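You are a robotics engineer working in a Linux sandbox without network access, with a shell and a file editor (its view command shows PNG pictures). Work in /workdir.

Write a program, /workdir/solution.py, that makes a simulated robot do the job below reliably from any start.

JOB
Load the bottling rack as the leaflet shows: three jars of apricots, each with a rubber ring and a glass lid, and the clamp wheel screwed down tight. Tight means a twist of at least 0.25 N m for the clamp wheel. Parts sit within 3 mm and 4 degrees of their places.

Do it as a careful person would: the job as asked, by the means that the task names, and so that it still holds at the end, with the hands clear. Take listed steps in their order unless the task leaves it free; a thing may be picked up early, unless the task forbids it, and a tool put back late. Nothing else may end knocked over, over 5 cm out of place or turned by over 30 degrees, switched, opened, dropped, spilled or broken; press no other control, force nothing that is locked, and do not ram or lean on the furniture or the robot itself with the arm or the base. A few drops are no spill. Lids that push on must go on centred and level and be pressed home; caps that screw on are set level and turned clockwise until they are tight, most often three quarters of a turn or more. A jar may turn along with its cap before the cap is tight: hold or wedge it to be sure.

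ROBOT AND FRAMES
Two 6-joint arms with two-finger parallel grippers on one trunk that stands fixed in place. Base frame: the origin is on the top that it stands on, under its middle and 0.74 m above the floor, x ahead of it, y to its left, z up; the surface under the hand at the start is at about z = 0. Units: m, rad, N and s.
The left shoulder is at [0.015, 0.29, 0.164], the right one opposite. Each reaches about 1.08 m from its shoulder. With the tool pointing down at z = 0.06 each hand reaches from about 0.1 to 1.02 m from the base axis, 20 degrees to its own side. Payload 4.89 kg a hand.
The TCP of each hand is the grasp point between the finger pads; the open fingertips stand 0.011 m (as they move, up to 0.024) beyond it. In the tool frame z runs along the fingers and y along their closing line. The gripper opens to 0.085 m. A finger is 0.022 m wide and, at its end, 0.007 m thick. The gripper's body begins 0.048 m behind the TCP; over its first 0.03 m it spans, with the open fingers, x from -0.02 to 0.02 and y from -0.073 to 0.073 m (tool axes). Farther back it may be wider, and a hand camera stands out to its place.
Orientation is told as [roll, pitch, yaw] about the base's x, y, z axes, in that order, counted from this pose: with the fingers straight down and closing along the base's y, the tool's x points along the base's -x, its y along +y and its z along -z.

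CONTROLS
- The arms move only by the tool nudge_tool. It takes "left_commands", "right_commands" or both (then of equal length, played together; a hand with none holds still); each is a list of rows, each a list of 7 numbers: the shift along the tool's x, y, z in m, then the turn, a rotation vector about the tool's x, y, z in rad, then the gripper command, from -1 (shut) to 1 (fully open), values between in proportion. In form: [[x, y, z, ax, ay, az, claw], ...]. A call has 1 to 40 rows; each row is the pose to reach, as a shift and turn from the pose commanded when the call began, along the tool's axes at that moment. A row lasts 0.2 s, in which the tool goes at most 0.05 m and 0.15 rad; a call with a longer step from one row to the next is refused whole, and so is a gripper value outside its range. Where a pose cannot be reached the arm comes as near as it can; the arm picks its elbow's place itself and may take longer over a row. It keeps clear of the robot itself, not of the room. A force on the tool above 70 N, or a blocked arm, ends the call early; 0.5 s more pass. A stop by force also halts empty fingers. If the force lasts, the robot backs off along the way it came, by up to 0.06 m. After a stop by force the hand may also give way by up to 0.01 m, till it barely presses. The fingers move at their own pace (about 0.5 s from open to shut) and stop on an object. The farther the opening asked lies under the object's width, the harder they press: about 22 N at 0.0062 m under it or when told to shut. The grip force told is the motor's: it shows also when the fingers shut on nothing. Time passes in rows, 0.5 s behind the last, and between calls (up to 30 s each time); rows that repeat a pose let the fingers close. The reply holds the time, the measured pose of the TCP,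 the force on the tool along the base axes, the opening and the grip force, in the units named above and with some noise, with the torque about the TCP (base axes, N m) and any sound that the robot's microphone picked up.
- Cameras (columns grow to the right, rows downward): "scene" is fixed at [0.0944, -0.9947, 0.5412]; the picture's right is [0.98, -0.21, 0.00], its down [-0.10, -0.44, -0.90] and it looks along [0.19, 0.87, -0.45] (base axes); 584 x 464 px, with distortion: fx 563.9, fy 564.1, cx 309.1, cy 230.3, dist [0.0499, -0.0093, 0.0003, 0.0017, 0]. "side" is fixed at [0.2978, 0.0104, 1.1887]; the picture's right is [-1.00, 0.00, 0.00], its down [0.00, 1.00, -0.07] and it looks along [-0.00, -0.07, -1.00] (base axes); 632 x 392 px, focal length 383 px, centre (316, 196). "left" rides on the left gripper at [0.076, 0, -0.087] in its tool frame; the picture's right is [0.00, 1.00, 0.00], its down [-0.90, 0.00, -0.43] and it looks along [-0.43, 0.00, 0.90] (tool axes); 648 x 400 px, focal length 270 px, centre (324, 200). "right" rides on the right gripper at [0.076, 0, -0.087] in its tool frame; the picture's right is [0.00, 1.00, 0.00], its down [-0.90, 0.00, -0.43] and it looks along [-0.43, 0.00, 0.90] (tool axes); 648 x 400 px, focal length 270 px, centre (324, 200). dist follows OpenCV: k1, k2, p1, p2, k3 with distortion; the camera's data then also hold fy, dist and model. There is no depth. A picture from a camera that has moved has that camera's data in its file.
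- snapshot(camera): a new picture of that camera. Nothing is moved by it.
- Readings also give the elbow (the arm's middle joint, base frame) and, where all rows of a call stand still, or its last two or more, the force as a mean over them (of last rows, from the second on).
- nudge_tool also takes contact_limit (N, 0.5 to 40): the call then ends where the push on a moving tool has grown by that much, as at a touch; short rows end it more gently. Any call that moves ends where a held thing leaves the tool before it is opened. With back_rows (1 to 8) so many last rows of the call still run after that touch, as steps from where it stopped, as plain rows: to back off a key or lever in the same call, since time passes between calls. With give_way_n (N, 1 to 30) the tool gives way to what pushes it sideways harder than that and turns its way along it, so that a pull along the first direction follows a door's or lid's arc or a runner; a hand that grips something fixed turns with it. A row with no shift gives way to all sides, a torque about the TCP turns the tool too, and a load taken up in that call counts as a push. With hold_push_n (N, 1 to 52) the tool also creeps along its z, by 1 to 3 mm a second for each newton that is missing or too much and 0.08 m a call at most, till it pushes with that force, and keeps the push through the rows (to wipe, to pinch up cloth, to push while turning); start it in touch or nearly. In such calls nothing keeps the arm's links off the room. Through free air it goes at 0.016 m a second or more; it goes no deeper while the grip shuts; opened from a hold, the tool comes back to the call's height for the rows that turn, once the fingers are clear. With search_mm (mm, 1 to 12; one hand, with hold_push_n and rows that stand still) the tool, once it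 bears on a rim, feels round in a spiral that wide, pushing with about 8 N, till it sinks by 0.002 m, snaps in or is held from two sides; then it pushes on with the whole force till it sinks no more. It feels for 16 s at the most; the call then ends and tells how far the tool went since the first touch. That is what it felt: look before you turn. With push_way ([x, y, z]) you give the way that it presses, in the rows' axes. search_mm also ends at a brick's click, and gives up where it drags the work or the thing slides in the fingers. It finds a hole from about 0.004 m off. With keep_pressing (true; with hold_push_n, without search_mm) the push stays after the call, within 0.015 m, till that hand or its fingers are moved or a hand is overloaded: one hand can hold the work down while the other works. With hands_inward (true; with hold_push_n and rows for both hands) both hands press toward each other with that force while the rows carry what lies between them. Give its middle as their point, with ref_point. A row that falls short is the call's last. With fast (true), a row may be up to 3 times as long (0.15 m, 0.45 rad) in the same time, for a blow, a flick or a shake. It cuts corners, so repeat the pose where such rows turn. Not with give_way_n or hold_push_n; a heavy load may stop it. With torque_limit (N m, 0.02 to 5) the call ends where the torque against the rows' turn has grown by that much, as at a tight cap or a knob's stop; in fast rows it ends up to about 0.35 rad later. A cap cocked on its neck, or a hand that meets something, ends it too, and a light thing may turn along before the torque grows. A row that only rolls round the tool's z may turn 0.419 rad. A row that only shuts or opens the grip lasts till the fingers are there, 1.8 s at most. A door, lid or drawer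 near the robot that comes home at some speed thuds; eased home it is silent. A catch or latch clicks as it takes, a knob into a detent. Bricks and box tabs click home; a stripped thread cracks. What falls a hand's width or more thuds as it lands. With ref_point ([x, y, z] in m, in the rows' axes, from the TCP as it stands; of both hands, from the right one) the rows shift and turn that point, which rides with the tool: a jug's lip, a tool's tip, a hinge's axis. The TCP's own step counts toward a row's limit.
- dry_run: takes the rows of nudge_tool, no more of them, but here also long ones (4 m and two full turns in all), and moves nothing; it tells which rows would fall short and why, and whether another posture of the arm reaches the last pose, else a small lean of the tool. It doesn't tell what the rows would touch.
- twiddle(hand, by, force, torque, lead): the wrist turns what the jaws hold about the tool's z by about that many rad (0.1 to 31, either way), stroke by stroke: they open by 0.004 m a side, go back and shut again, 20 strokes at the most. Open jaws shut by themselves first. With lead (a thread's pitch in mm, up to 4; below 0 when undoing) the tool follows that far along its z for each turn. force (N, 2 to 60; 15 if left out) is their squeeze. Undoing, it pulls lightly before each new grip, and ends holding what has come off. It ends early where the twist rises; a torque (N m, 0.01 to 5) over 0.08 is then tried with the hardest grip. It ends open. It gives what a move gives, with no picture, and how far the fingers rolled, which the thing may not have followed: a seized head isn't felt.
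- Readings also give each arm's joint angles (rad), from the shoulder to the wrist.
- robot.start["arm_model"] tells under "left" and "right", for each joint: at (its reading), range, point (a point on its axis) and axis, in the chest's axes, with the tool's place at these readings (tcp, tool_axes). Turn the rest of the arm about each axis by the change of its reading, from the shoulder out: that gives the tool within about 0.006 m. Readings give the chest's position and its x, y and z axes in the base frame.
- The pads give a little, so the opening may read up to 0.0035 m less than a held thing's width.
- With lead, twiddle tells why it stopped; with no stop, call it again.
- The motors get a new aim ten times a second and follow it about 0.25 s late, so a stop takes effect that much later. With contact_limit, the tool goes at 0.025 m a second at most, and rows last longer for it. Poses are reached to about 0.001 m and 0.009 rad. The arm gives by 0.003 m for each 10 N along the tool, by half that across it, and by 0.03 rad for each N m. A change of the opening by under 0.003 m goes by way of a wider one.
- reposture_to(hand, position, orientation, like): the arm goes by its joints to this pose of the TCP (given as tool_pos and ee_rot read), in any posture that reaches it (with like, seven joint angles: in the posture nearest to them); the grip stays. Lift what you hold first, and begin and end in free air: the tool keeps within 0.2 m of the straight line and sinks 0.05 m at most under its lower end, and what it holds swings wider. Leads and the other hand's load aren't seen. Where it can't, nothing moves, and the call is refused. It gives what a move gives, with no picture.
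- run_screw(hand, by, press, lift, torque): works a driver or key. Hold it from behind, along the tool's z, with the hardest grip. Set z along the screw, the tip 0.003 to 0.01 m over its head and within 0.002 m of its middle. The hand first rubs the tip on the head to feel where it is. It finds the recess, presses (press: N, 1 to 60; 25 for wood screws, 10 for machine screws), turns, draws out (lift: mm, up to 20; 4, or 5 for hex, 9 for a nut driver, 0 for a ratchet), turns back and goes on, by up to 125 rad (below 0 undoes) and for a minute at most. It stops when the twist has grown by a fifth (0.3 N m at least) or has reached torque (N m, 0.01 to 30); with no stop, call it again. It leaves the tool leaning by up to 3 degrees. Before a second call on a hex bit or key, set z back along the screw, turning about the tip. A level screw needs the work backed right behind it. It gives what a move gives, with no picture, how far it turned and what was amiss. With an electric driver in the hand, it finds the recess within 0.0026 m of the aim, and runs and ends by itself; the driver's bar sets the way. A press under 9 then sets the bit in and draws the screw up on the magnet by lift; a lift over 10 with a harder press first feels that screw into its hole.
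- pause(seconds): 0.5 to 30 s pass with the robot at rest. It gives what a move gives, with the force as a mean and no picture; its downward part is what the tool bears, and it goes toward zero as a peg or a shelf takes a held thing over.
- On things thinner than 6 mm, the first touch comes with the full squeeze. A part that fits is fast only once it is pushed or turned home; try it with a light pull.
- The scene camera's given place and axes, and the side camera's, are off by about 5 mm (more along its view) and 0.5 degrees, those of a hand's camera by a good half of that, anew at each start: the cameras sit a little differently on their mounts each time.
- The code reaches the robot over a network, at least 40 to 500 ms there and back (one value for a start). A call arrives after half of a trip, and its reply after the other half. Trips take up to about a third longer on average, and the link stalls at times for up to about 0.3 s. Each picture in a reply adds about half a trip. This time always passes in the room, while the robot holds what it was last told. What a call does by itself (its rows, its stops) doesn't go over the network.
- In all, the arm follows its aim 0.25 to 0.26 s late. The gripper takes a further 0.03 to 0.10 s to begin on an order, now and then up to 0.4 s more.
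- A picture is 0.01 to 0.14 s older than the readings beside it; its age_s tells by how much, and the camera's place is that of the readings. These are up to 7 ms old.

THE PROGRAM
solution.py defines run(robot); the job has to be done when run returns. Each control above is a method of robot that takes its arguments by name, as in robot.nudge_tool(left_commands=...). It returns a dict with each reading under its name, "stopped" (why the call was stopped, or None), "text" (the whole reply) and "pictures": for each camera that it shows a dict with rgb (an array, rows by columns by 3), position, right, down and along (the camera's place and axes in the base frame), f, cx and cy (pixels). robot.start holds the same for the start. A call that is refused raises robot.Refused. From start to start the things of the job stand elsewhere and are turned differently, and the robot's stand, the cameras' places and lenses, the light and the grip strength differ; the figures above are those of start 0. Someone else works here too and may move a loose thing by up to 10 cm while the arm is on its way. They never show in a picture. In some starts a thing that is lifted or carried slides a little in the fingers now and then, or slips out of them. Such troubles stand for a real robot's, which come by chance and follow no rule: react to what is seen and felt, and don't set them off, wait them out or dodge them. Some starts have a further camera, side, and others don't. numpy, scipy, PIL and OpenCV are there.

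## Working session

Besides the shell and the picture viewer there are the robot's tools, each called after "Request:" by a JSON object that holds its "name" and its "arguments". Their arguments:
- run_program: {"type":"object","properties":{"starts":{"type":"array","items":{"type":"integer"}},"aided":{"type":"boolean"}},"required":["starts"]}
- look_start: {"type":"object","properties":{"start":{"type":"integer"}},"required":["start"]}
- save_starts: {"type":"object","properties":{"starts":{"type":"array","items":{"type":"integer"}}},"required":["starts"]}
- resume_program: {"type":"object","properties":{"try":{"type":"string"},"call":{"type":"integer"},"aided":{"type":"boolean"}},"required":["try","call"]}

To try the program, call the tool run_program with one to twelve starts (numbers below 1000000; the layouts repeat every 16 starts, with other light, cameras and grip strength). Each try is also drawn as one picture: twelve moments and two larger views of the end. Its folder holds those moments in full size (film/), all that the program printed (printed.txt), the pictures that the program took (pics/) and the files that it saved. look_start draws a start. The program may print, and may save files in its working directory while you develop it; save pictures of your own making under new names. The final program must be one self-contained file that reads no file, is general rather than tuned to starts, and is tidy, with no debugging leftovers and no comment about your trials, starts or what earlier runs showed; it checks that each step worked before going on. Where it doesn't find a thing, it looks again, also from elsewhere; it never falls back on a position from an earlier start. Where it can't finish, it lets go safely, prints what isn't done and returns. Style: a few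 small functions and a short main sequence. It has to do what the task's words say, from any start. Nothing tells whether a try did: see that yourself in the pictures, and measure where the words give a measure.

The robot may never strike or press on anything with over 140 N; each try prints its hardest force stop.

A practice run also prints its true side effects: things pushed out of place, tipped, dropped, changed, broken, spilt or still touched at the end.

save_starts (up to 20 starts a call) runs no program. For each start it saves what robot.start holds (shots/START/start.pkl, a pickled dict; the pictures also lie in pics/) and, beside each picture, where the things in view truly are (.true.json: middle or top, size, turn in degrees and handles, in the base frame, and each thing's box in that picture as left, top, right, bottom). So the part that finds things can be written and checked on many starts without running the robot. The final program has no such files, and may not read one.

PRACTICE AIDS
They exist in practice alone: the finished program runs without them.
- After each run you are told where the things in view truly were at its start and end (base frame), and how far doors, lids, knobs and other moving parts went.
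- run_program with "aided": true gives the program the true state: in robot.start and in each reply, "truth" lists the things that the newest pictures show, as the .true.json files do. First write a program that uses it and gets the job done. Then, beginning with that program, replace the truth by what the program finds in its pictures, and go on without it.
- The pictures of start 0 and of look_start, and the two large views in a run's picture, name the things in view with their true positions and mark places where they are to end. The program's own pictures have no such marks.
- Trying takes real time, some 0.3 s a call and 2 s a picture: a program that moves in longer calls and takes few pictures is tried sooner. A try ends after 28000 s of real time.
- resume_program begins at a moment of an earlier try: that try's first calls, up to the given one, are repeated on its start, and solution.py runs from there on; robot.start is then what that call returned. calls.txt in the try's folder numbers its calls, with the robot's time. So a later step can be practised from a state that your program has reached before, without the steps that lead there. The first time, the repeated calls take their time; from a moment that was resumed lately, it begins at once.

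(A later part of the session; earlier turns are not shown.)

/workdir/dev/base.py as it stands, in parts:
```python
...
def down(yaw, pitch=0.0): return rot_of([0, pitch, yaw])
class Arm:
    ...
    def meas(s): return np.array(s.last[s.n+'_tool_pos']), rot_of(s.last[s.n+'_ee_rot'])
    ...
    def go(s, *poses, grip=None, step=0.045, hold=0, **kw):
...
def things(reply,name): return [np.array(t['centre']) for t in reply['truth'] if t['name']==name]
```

View /workdir/dev/m.png

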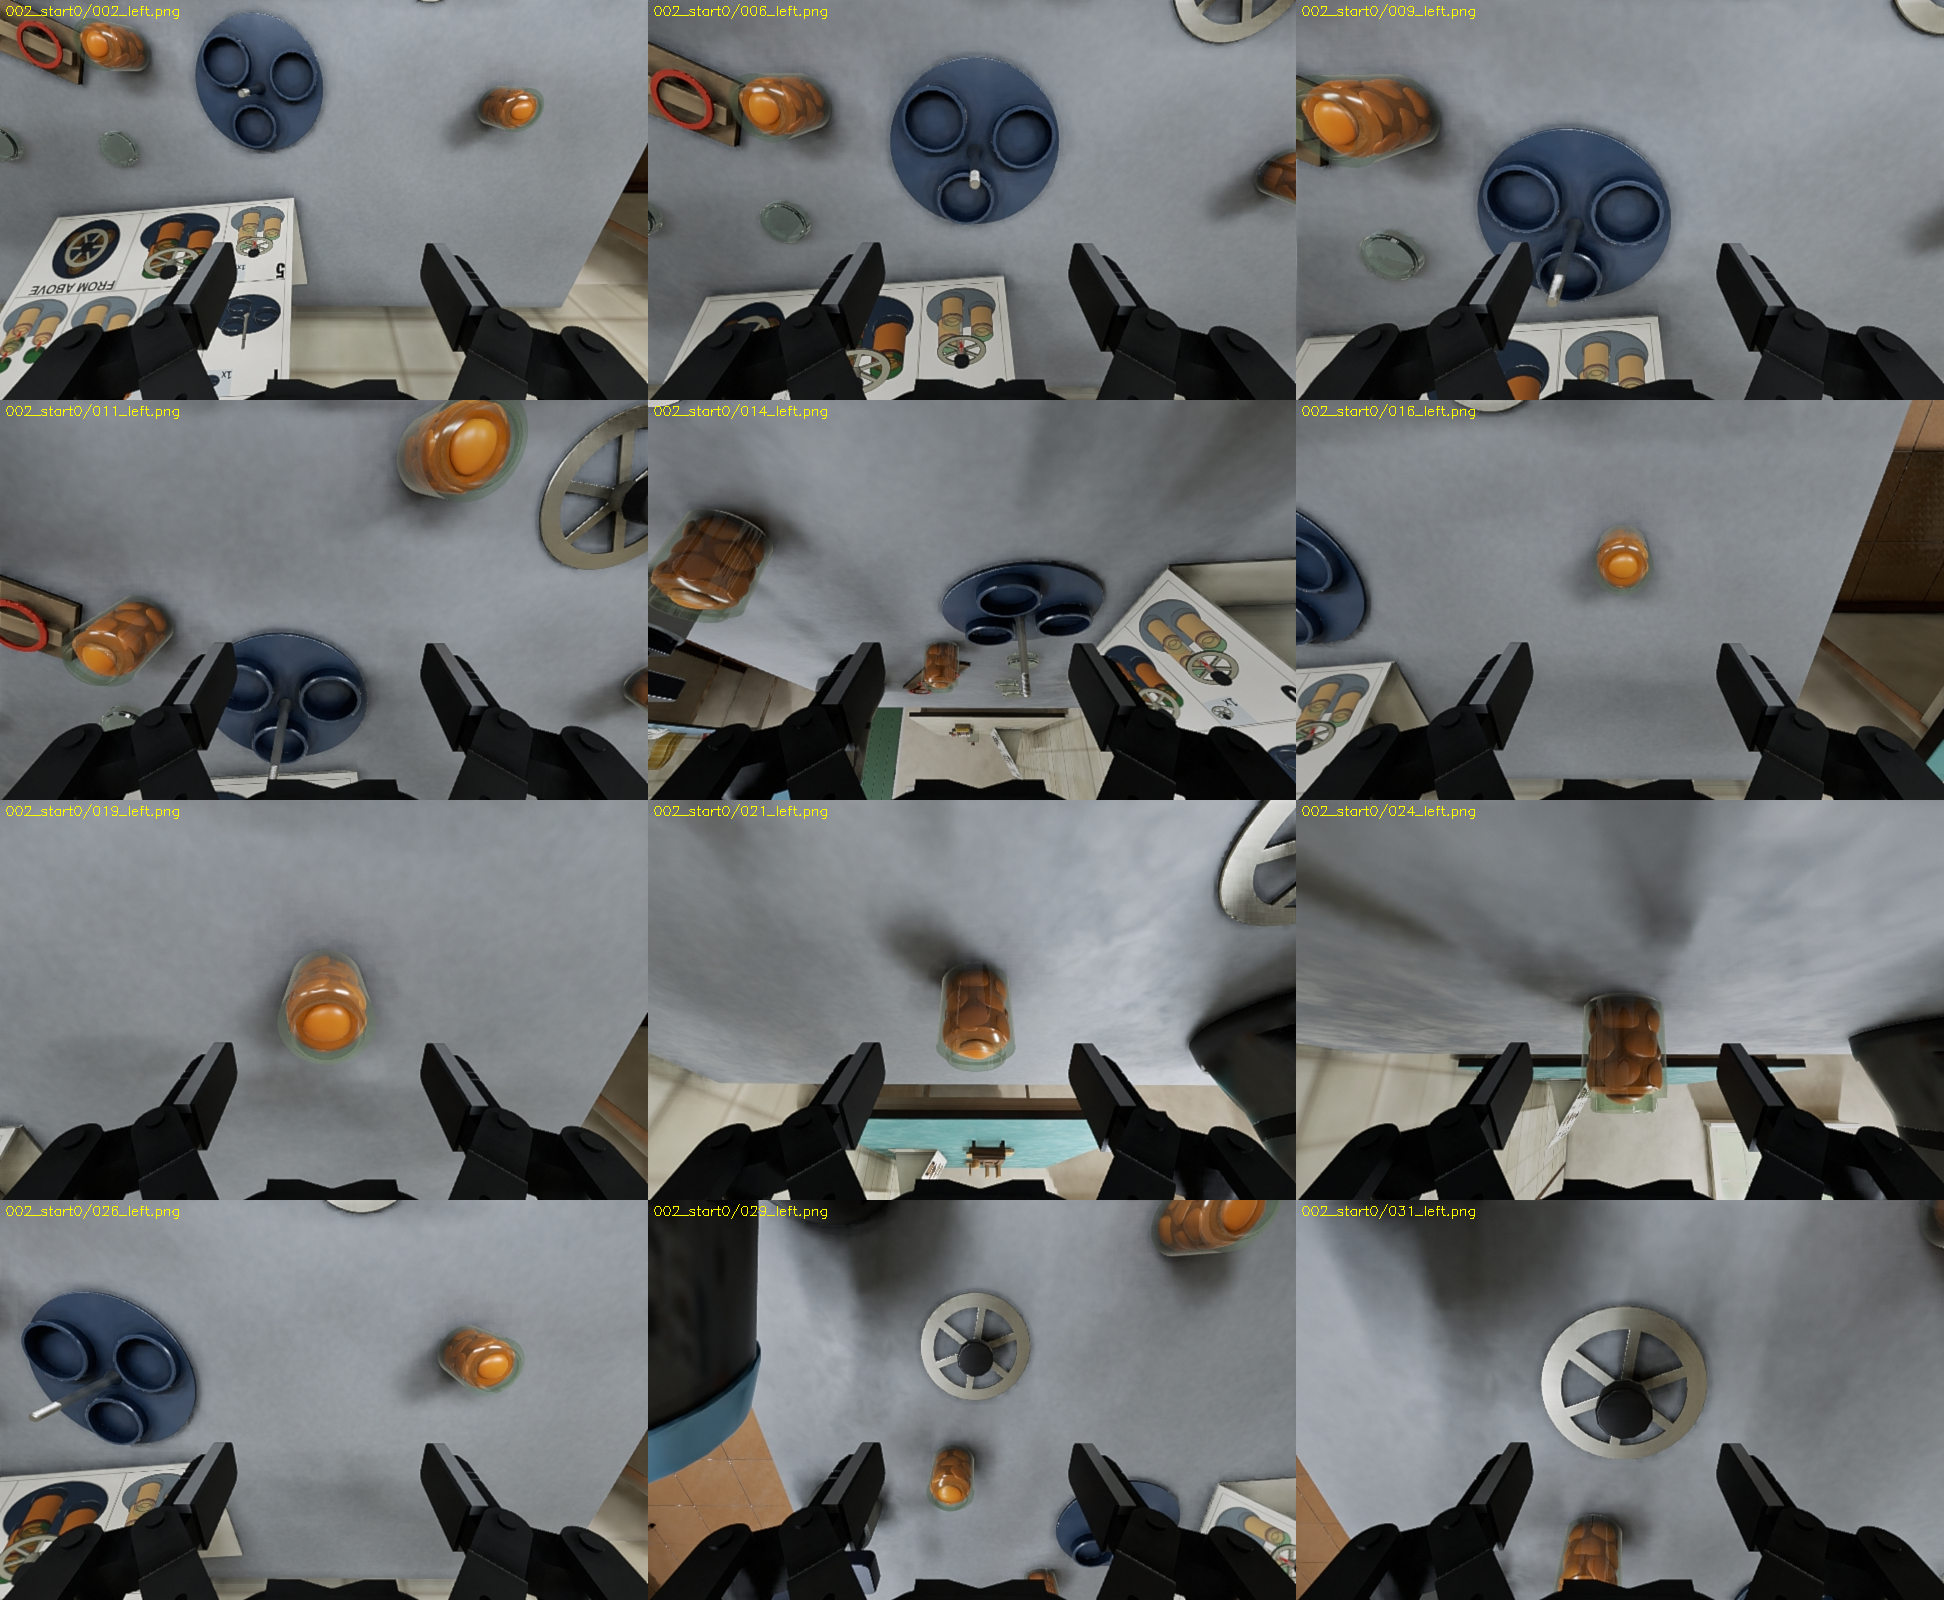

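View /workdir/dev/m2.png

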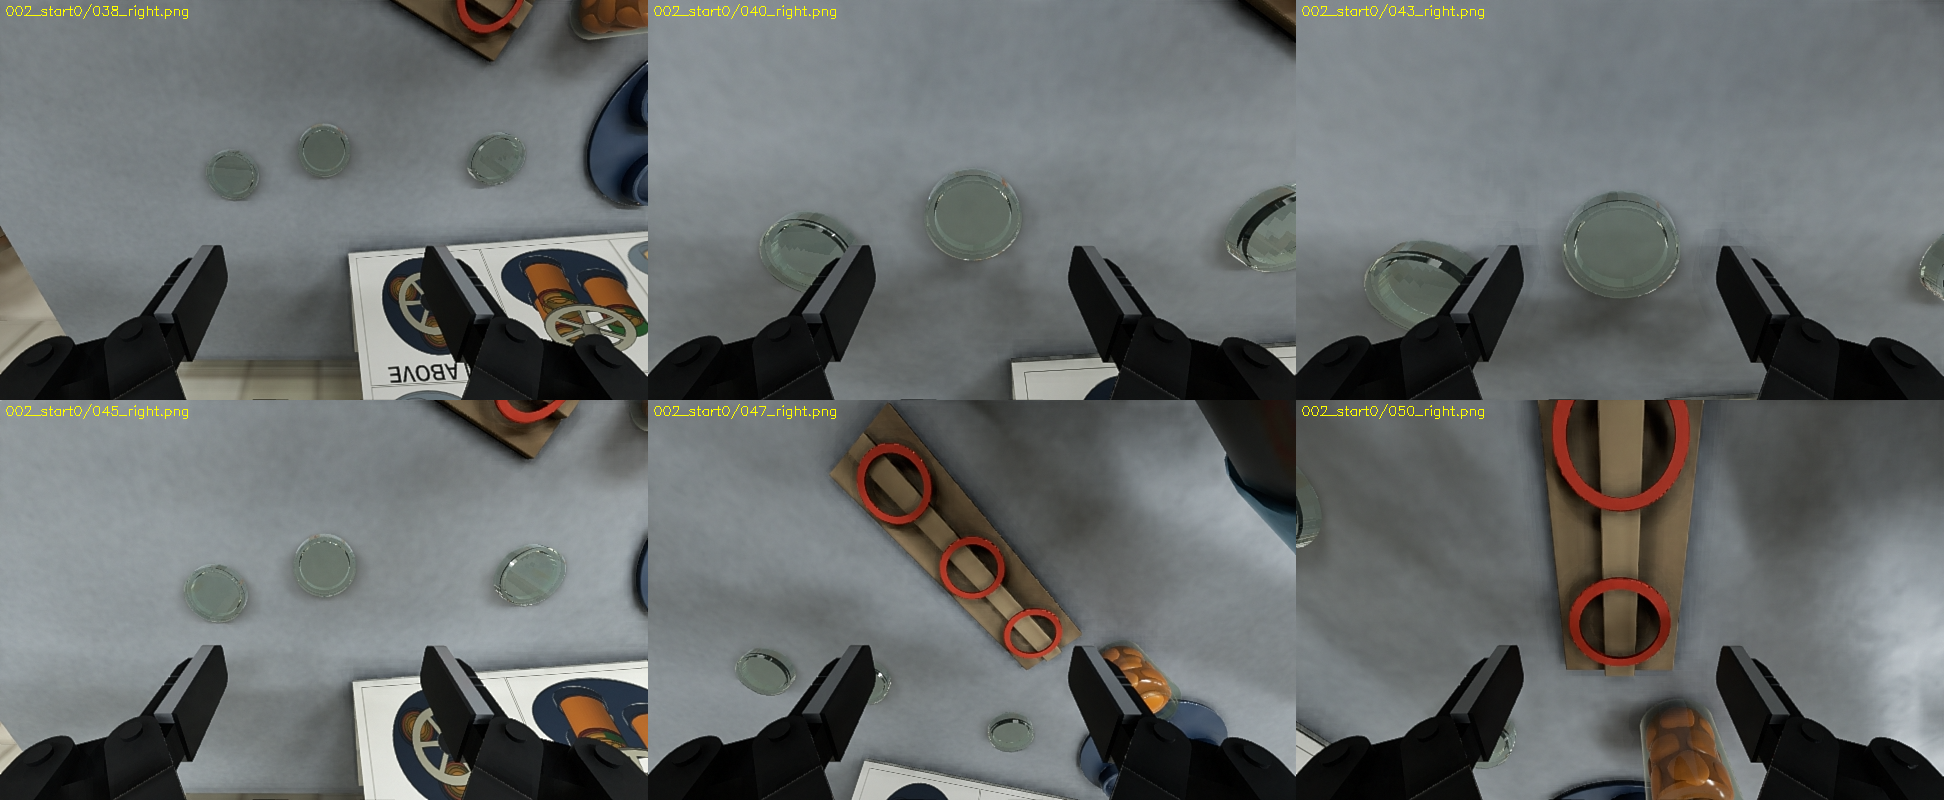

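```bash
cd /workdir; cat > dev/crop.py <<'E'
import sys, cv2, numpy as np
# crop.py out cols scale w h  file:cx,cy ...
out=sys.argv[1]; cols=int(sys.argv[2]); sc=float(sys.argv[3]); w=int(sys.argv[4]); h=int(sys.argv[5])
ims=[]
for a in sys.argv[6:]:
    f,c=a.split(':'); x,y=map(int,c.split(','))
    im=cv2.copyMakeBorder(cv2.imread(f),h,h,w,w,cv2.BORDER_CONSTANT)
    im=im[y+h-h//2:y+h-h//2+h,x+w-w//2:x+w-w//2+w]
    im=cv2.resize(im,None,fx=sc,fy=sc,interpolation=cv2.INTER_CUBIC)
    cv2.putText(im,'/'.join(f.split('/')[-3::2]),(5,15),0,.45,(0,255,255),1); ims.append(im)
while len(ims)%cols: ims.append(np.zeros_like(ims[0]))
cv2.imwrite(out,np.vstack([np.hstack(ims[r:r+cols]) for r in range(0,len(ims),cols)]))
E
P=runs/002_start0/pics; python3 dev/crop.py dev/m.png 3 4 150 140 $P/024_left.png:330,252 $P/019_left.png:324,210 $P/021_left.png:330,215 $P/014_left.png:375,230 $P/043_right.png:324,245 $P/040_right.png:600,230 $P/031_left.png:330,200 $P/050_right.png:324,210 $P/009_left.png:260,250; cat $P/024_left.json
```

```text
{"position": [0.3682, 0.1718, 0.0569], "right": [-1.0, 0.0002, 0.0037], "down": [0.0036, 0.3255, 0.9456], "along": [-0.001, 0.9456, -0.3255], "f": 269.5, "cx": 324.0, "cy": 200.0, "age_s": 0.023}
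```

View /workdir/dev/m.png

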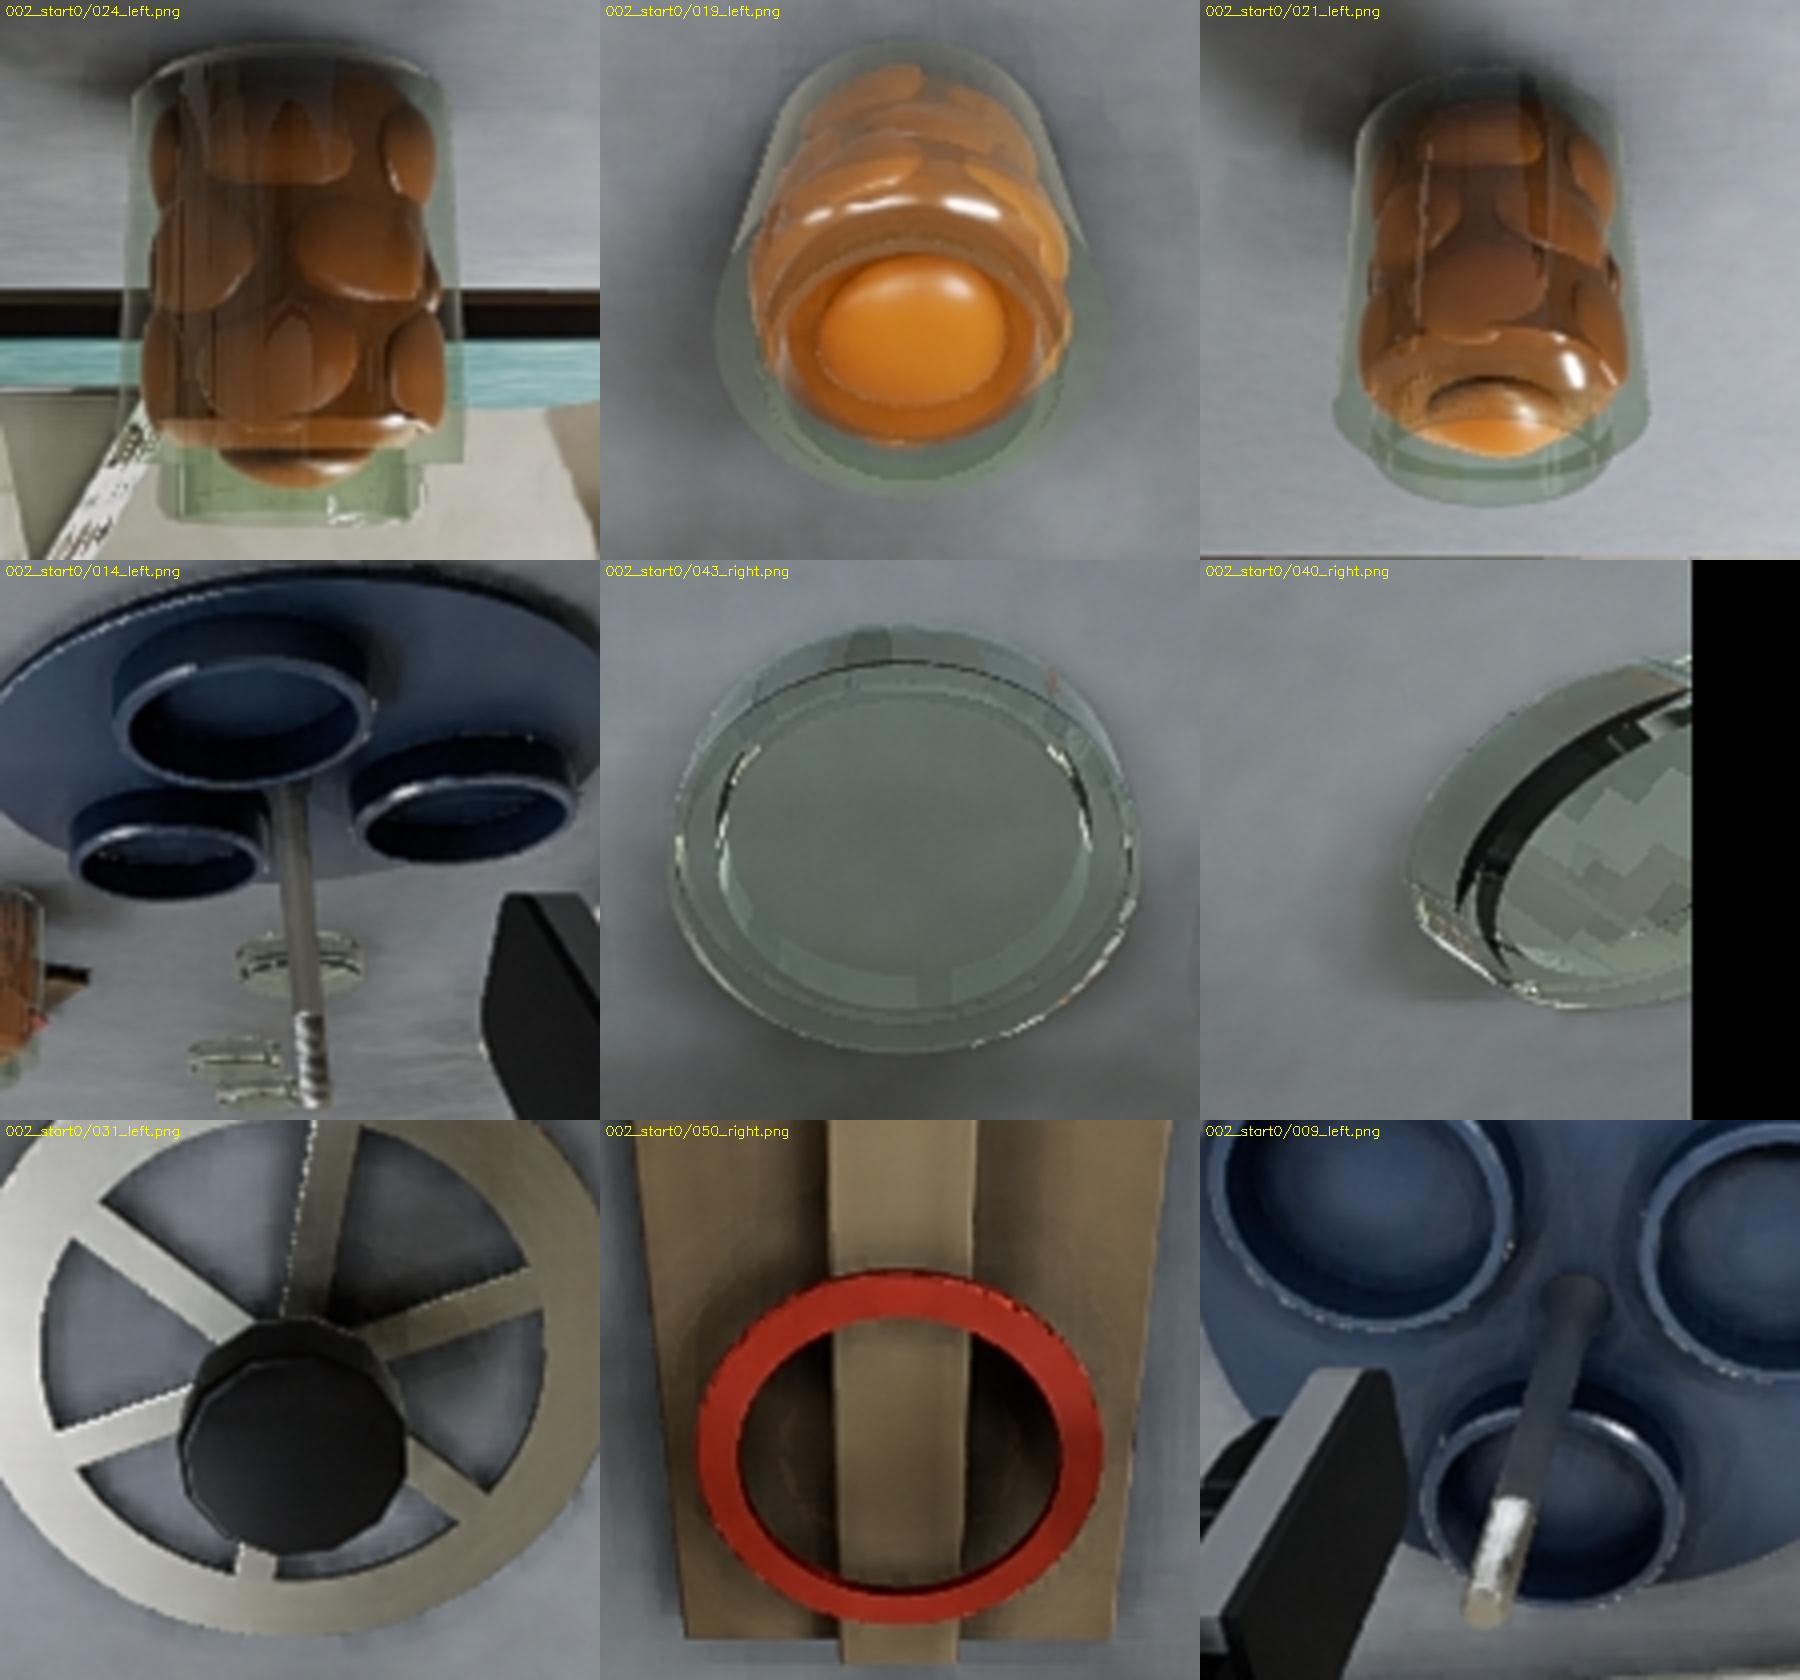

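```bash
cd /workdir; cat > dev/ex2.py <<'E'
def dry(A, poses):
    cmd=[[*map(float,A.R.T@(np.array(p)-A.p)),*map(float,Rot.from_matrix(A.R.T@R).as_rotvec()),A.grip] for p,R in poses]
    return A.r.dry_run(**{A.n+'_commands':cmd})['text']
def run(robot):
    L,R=Arm(robot,'left'),Arm(robot,'right')
    R.go(([0.45,-0.42,0.35],down(0)))
    L.go(([0.45,0.42,0.35],down(0)))
    L.go(([0.45,0.42,0.25],down(0)))
    shown=set()
    for z in (0.02,):
      for tilt in (0,0.3,0.55,0.8):
        for r in (0.12,0.15,0.18,0.21,0.24,0.27):
            s=''
            for yaw in (-135,-90,-45,0,45,90,135):
                y=np.radians(yaw)
                Rg=down(y,tilt)
                p=np.array([0.06+r,0.42,z])
                t=dry(L,[(L.p,down(y/2)),([0.45,0.42,0.2],Rg),(p-0.1*Rg[:,2],Rg),(p,Rg)])
                ok='every row' in t
                s+=' ok ' if ok else (' r'+t.split('row ')[1][0]+t.split('(row')[1][4:].replace('the arm would meet ','')[:1])
                if not ok and len(shown)<8 and t[30:70] not in shown: shown.add(t[30:70]); print(t)
            print(z,tilt,r,s)
    log=[]
    def look(A,p,yaw=0,pitch=0):
        r=A.go((p,down(yaw,pitch)),hold=1)
        s=robot.snapshot(camera=A.n)
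        log.append(dict(hand=A.n,pose=A.meas(),pic=s['pictures'][A.n],truth=s['truth'],q=r[A.n+'_joint angles']))
        return s
    s=look(L,[0.35,0.05,0.25])
    for A,y0 in ((L,-0.8),(R,0.8)):
        for k,(dy,z,pitch,back) in enumerate(((0,0.15,0,0),(0,0.15,0,0.0),(1.5,0.14,0,-0.02),(1.5,0.25,0.3,0),(0,0.13,0.44,0),(-1.5,0.14,0,-0.02),(-1.5,0.13,-0.4,0.04),(0,0.25,0,0))):
            st=things(s,'iron jar stand')[0]
            yaw=y0+dy
            s=look(A,[st[0]-back*np.cos(yaw),st[1]-back*np.sin(yaw),z],yaw,pitch)
        A.go(([0.4,0.42*(1 if A is L else -1),0.3],down(0)))
    pickle.dump(log,open('calib.pkl','wb'))
E
cat dev/base.py dev/ex2.py > solution.py
```

```text
(no output)
```

Request:
{"name": "run_program", "arguments": {"starts": [1], "aided": true}}

```text
start 1: the program ran to its end; ended at 61 s after 207 calls; force stops 0; side effects: none; picture: runs/003_start1/film.png
truly, at the start (base frame, m): iron jar stand middle [0.36, -0.026, 0.05], turned -88.0 degrees; jar of apricots middle [0.28, 0.123, 0.034], turned -118.0 degrees; rubber ring middle [0.177, -0.185, 0.019], turned -73.0 degrees; glass lid middle [0.437, -0.255, 0.007], turned 176.0 degrees; jar of apricots middle [0.165, 0.04, 0.034], turned 85.0 degrees; rubber ring middle [0.201, -0.266, 0.019], turned -73.0 degrees; glass lid middle [0.21, -0.069, 0.007], turned 163.0 degrees; jar of apricots middle [0.262, 0.333, 0.034], turned 74.0 degrees; rubber ring middle [0.225, -0.348, 0.019], turned -73.0 degrees; glass lid middle [0.333, -0.206, 0.007], turned 162.0 degrees; clamp wheel middle [0.397, 0.286, 0.018], turned -163.0 degrees; leaflet middle [0.641, 0.065, 0.133], turned -95.0 degrees
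truly, at the end (base frame, m): iron jar stand middle [0.36, -0.026, 0.05], turned -88.0 degrees; jar of apricots middle [0.28, 0.123, 0.034], turned -118.0 degrees; rubber ring middle [0.177, -0.185, 0.019], turned -73.0 degrees; glass lid middle [0.437, -0.255, 0.007], turned 176.0 degrees; jar of apricots middle [0.165, 0.04, 0.034], turned 85.0 degrees; rubber ring middle [0.201, -0.266, 0.019], turned -73.0 degrees; glass lid middle [0.21, -0.069, 0.007], turned 163.0 degrees; jar of apricots middle [0.262, 0.333, 0.034], turned 74.0 degrees; rubber ring middle [0.225, -0.348, 0.019], turned -73.0 degrees; glass lid middle [0.333, -0.206, 0.007], turned 162.0 degrees; clamp wheel middle [0.397, 0.286, 0.018], turned -163.0 degrees; ring rest middle [0.201, -0.266, 0.009], turned -73.0 degrees
left hand would fall short: row 3, 4 (row 3: joint 6 at its end (1 is at the shoulder); short by 0.082 m and 0.0 rad; no clear posture reaches the last pose from here)
left hand would fall short: row 3, 4 (row 3: the arm would meet the robot's body; short by 0.076 m and 0.0 rad; no clear posture reaches the last pose from here)
0.02 0 0.12  r3j r3t r3t r3t r3t r3t r3t
0.02 0 0.15  r3j r3t r3t r3t r3t r3t r3t
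0.02 0 0.18  r3j r3t r3t r3t r3t r3t r3t
left hand would fall short: row 4 (row 4: the arm would meet the robot's body; short by 0.042 m and 0.0 rad; another posture of the arm reaches the last pose)
0.02 0 0.21  r4t r4t r3t r4t r3t r4t r3t
0.02 0 0.24  r4t r4t r4t r4t r4t r4t r4t
0.02 0 0.27  ok  ok  ok  ok  ok  ok  ok 
0.02 0.3 0.12  r3t r3t r3t r3t r3t r3t r3t
0.02 0.3 0.15  r3t r3t r4t r4t r4t r3t r3t
0.02 0.3 0.18  r3t r4t r4t ok  r4t r3t r3t
0.02 0.3 0.21  r3t r4t ok  ok  ok  r4t r3t
0.02 0.3 0.24  r4t r4t ok  ok  ok  ok  r3t
0.02 0.3 0.27  r4t ok  ok  ok  ok  ok  r3t
0.02 0.55 0.12  r3t r3t r4t ok  r4t r3t r3t
0.02 0.55 0.15  r3t r4t ok  ok  r4t r3t r3t
0.02 0.55 0.18  r3t r4t ok  ok  ok  r3t r3t
0.02 0.55 0.21  r3t r4t ok  ok  ok  r4t r3t
0.02 0.55 0.24  r3t ok  ok  ok  ok  ok  r3t
0.02 0.55 0.27  r3t ok  ok  ok  ok  ok  r3t
0.02 0.8 0.12  r3t r4t r4t ok  r4t r3t r3t
0.02 0.8 0.15  r3t r4t ok  ok  ok  r3t r3t
0.02 0.8 0.18  r3t r4t ok  ok  ok  r4t r3t
0.02 0.8 0.21  r3t r4t ok  ok  ok  ok  r3t
0.02 0.8 0.24  r3t ok  ok  ok  ok  ok  r3t
0.02 0.8 0.27  r3t ok  ok  ok  ok  ok  r3t
```

```bash
cd /workdir; ls runs/*; cat runs/003*/printed.txt
```

```text
runs/002_start0:
calls.txt
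film
film.png
pics
printed.txt
solution.py

runs/003_start1:
calib.pkl
calls.txt
film
film.png
pics
printed.txt
solution.py
left hand would fall short: row 3, 4 (row 3: joint 6 at its end (1 is at the shoulder); short by 0.082 m and 0.0 rad; no clear posture reaches the last pose from here)
left hand would fall short: row 3, 4 (row 3: the arm would meet the robot's body; short by 0.076 m and 0.0 rad; no clear posture reaches the last pose from here)
0.02 0 0.12  r3j r3t r3t r3t r3t r3t r3t
0.02 0 0.15  r3j r3t r3t r3t r3t r3t r3t
0.02 0 0.18  r3j r3t r3t r3t r3t r3t r3t
left hand would fall short: row 4 (row 4: the arm would meet the robot's body; short by 0.042 m and 0.0 rad; another posture of the arm reaches the last pose)
0.02 0 0.21  r4t r4t r3t r4t r3t r4t r3t
0.02 0 0.24  r4t r4t r4t r4t r4t r4t r4t
0.02 0 0.27  ok  ok  ok  ok  ok  ok  ok 
0.02 0.3 0.12  r3t r3t r3t r3t r3t r3t r3t
0.02 0.3 0.15  r3t r3t r4t r4t r4t r3t r3t
0.02 0.3 0.18  r3t r4t r4t ok  r4t r3t r3t
0.02 0.3 0.21  r3t r4t ok  ok  ok  r4t r3t
0.02 0.3 0.24  r4t r4t ok  ok  ok  ok  r3t
0.02 0.3 0.27  r4t ok  ok  ok  ok  ok  r3t
0.02 0.55 0.12  r3t r3t r4t ok  r4t r3t r3t
0.02 0.55 0.15  r3t r4t ok  ok  r4t r3t r3t
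0.02 0.55 0.18  r3t r4t ok  ok  ok  r3t r3t
0.02 0.55 0.21  r3t r4t ok  ok  ok  r4t r3t
0.02 0.55 0.24  r3t ok  ok  ok  ok  ok  r3t
0.02 0.55 0.27  r3t ok  ok  ok  ok  ok  r3t
0.02 0.8 0.12  r3t r4t r4t ok  r4t r3t r3t
0.02 0.8 0.15  r3t r4t ok  ok  ok  r3t r3t
0.02 0.8 0.18  r3t r4t ok  ok  ok  r4t r3t
0.02 0.8 0.21  r3t r4t ok  ok  ok  ok  r3t
0.02 0.8 0.24  r3t ok  ok  ok  ok  ok  r3t
0.02 0.8 0.27  r3t ok  ok  ok  ok  ok  r3t
```

```bash
cd /workdir; cat > dev/vis0.py <<'E'
import numpy as np, cv2, pickle
from scipy.spatial.transform import Rotation as Rot
from scipy.optimize import least_squares
from scipy.ndimage import map_coordinates
class Pic:
    def __init__(s,d):
        s.rgb=d['rgb']; s.A0=np.array([d['right'],d['down'],d['along']]).T; s.p0=np.array(d['position']); s.f=d['f']; s.c=np.array([d['cx'],d['cy']])-0.5
        s.A0=Rot.from_matrix(s.A0).as_matrix()
        s.fix(np.zeros(6))
        s.grey=cv2.GaussianBlur(s.rgb.astype(np.float32).mean(2),(0,0),0.6)
    def fix(s,e):
        s.A=s.A0@Rot.from_rotvec(e[3:6]).as_matrix(); s.p=s.p0+s.A0@e[:3]; s.ff=s.f*(1+(e[6] if len(e)>6 else 0))
    def px(s,P):
        q=(P-s.p)@s.A
        return q[...,:2]/q[...,2:]*s.ff+s.c
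def circle(c,r,z,n=60):
    a=np.arange(n)*2*np.pi/n
    u=np.stack([np.cos(a),np.sin(a),0*a],1)
    return np.array([c[0],c[1],z])+r*u,u
def hits(pic,P,U,sign,reach,img):
    p=pic.px(P); t=pic.px(P+1e-4*np.cross([0,0,1],U))-p; t/=np.linalg.norm(t,axis=1)[:,None]
    n=np.stack([t[:,1],-t[:,0]],1); n*=np.sign(((pic.px(P+1e-4*U)-p)*n).sum(1))[:,None]
    s=np.arange(-reach,reach+.01,.25)
    def samp(o): 
        q=p[:,None]+n[:,None]*(s+o)[None,:,None]
        return map_coordinates(img,[q[...,1],q[...,0]],order=1,mode='nearest')
    g=(samp(.6)-samp(-.6))*sign[:,None]
    k=g.argmax(1); i=np.arange(len(k)); ok=(k>0)&(k<len(s)-1)
    k=np.clip(k,1,len(s)-2); a,b,c=g[i,k-1],g[i,k],g[i,k+1]
    d=s[k]+.25*np.clip((a-c)/(2*(a-2*b+c)-1e-9),-1,1)
    ok&=(p[:,0]>3)&(p[:,0]<644)&(p[:,1]>3)&(p[:,1]<396)&(b>3)
    return p+n*d[:,None],n,ok,b
E
cat > dev/cal1.py <<'E'
import sys; sys.path.insert(0,'dev')
from vis0 import *
log=pickle.load(open('runs/003_start1/calib.pkl','rb'))
pics=[(l['hand'],Pic(l['pic'])) for l in log[1:]]
# params: x,y,yaw, R, zb, Rs, ro, ri, zs, z0, camL(7), camR(7)
x=np.r_[0.36,-0.026,np.radians(-88+90),0.09,0.005,0.052,0.0315,0.0285,0.019,0,np.zeros(14)]
def model(x,pic):
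    P,U=circle(x[:2],x[3],x[9],120)
    P[:,2]+=np.where(((pic.p-P)*U).sum(1)<0,x[4],0)
    Ps,Us,S=[P],[U],[np.ones(120)]
    for k in range(3):
        c=x[:2]+x[5]*np.array([np.cos(x[2]+k*2*np.pi/3),np.sin(x[2]+k*2*np.pi/3)])
        for r,s in((x[6],-1),(x[7],1)):
            P,U=circle(c,r,x[8]+x[9],40); Ps.append(P);Us.append(U);S.append(np.full(40,s))
    return np.vstack(Ps),np.vstack(Us),np.concatenate(S)
def setcam(x):
    for h,p in pics: p.fix(x[10:17] if h=='left' else x[17:24])
for it,reach in enumerate((10,7,5,3,2,2,1.5)):
    setcam(x); H=[]
    for h,p in pics:
        P,U,S=model(x,p); q,n,ok,b=hits(p,P,U,S,reach,p.grey)
        ok&=~((q[:,1]>235)&(np.abs(q[:,0]-324)>80))
        if it<2: ok[120:]=False
        H.append((q,n,ok))
    def res(y):
        setcam(y)
        r=[((p.px(model(y,p)[0])-q)*n).sum(1)[ok] for (h,p),(q,n,ok) in zip(pics,H)]
        return np.concatenate(r+[(y-x)*10,[y[16]*1e4*FIXF,y[23]*1e4*FIXF]])
    FIXF=1
    o=least_squares(res,x,loss='cauchy',f_scale=max(.3,reach/5),x_scale=1e-3); x=o.x
    print(reach,np.median(np.abs(o.fun)),np.round(x[:10]*1000,2)); 
print(np.round(x[10:17]*1000,2),np.round(x[17:]*1000,2))
setcam(x); ims=[]
for (h,p),(q,n,ok) in zip(pics,H):
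    def r1(d):
        y=x.copy(); y[:3]+=d
        return ((p.px(model(y,p)[0])-q)*n).sum(1)[ok]
    o=least_squares(r1,np.zeros(3),loss='cauchy',f_scale=.3,x_scale=1e-3); print(h,np.round(o.x*1000,2),ok.sum(),np.median(np.abs(o.fun)).round(2))
    c=p.px(np.r_[x[:2],0.02]).astype(int); im=cv2.resize(p.rgb[...,::-1],None,fx=2,fy=2,interpolation=cv2.INTER_CUBIC)
    for u in p.px(model(x,p)[0]): cv2.circle(im,tuple(np.round(u*2+.5).astype(int)),1,(0,255,255),-1)
    for u in p.px(circle(x[:2],0.004,0.099,12)[0]): cv2.circle(im,tuple(np.round(u*2+.5).astype(int)),1,(0,0,255),-1)
    im=cv2.copyMakeBorder(im,300,300,300,300,0); ims.append(im[c[1]*2+50:c[1]*2+550,c[0]*2+50:c[0]*2+550])
cv2.imwrite('dev/m.png',np.vstack([np.hstack(ims[1:5]),np.hstack(ims[13:16]+ims[12:13])]))
E
python3 dev/cal1.py
```

```text
10 0.5244109786929549 [360.34 -25.89  34.91  88.98   6.94  52.    31.5   28.5   19.     0.8 ]
7 0.41189405000153967 [360.16 -25.96  34.91  89.38   4.59  52.    31.5   28.5   19.     2.29]
5 0.32543061523346195 [360.12 -26.01  42.97  89.35   3.62  51.73  31.03  27.81  17.83   2.61]
3 0.29697134875996856 [360.11 -26.01  43.02  89.41   3.17  51.75  31.02  27.81  17.47   3.01]
2 0.2807539107013642 [360.1  -26.02  42.94  89.46   2.84  51.75  30.99  27.8   17.32   3.26]
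2 0.27632664149182945 [360.1  -26.02  42.92  89.46   2.76  51.74  30.99  27.8   17.26   3.33]
1.5 0.2642868831254136 [360.1  -26.03  42.93  89.53   2.52  51.74  30.96  27.79  17.21   3.45]
[-0.67 -2.47 -1.69 -5.93 -5.5  -5.58  0.  ] [ 0.75  1.48 -5.08  9.34  2.28 -1.57 -0.  ]
left [-0.01 -0.15 -0.26] 330 0.19
left [-0.03 -0.1  -1.22] 332 0.19
left [-0.11 -0.25  0.71] 318 0.2
left [-0.27 -0.01 -0.88] 346 0.15
left [-0.14  0.07 -1.15] 282 0.21
left [ 0.08 -0.33  0.73] 301 0.21
left [ 0.26 -0.4   1.35] 293 0.25
left [-0.01 -0.13 -0.88] 348 0.18
right [0.1  0.02 0.82] 332 0.22
right [ 0.06 -0.02  1.19] 331 0.22
right [0.24 0.6  0.9 ] 317 0.27
right [0.28 0.16 1.17] 321 0.19
right [0.12 0.3  0.58] 296 0.23
right [-0.15  0.21 -0.85] 331 0.24
right [ 0.05  0.25 -0.23] 284 0.28
right [-0.05  0.18  0.97] 351 0.18
```

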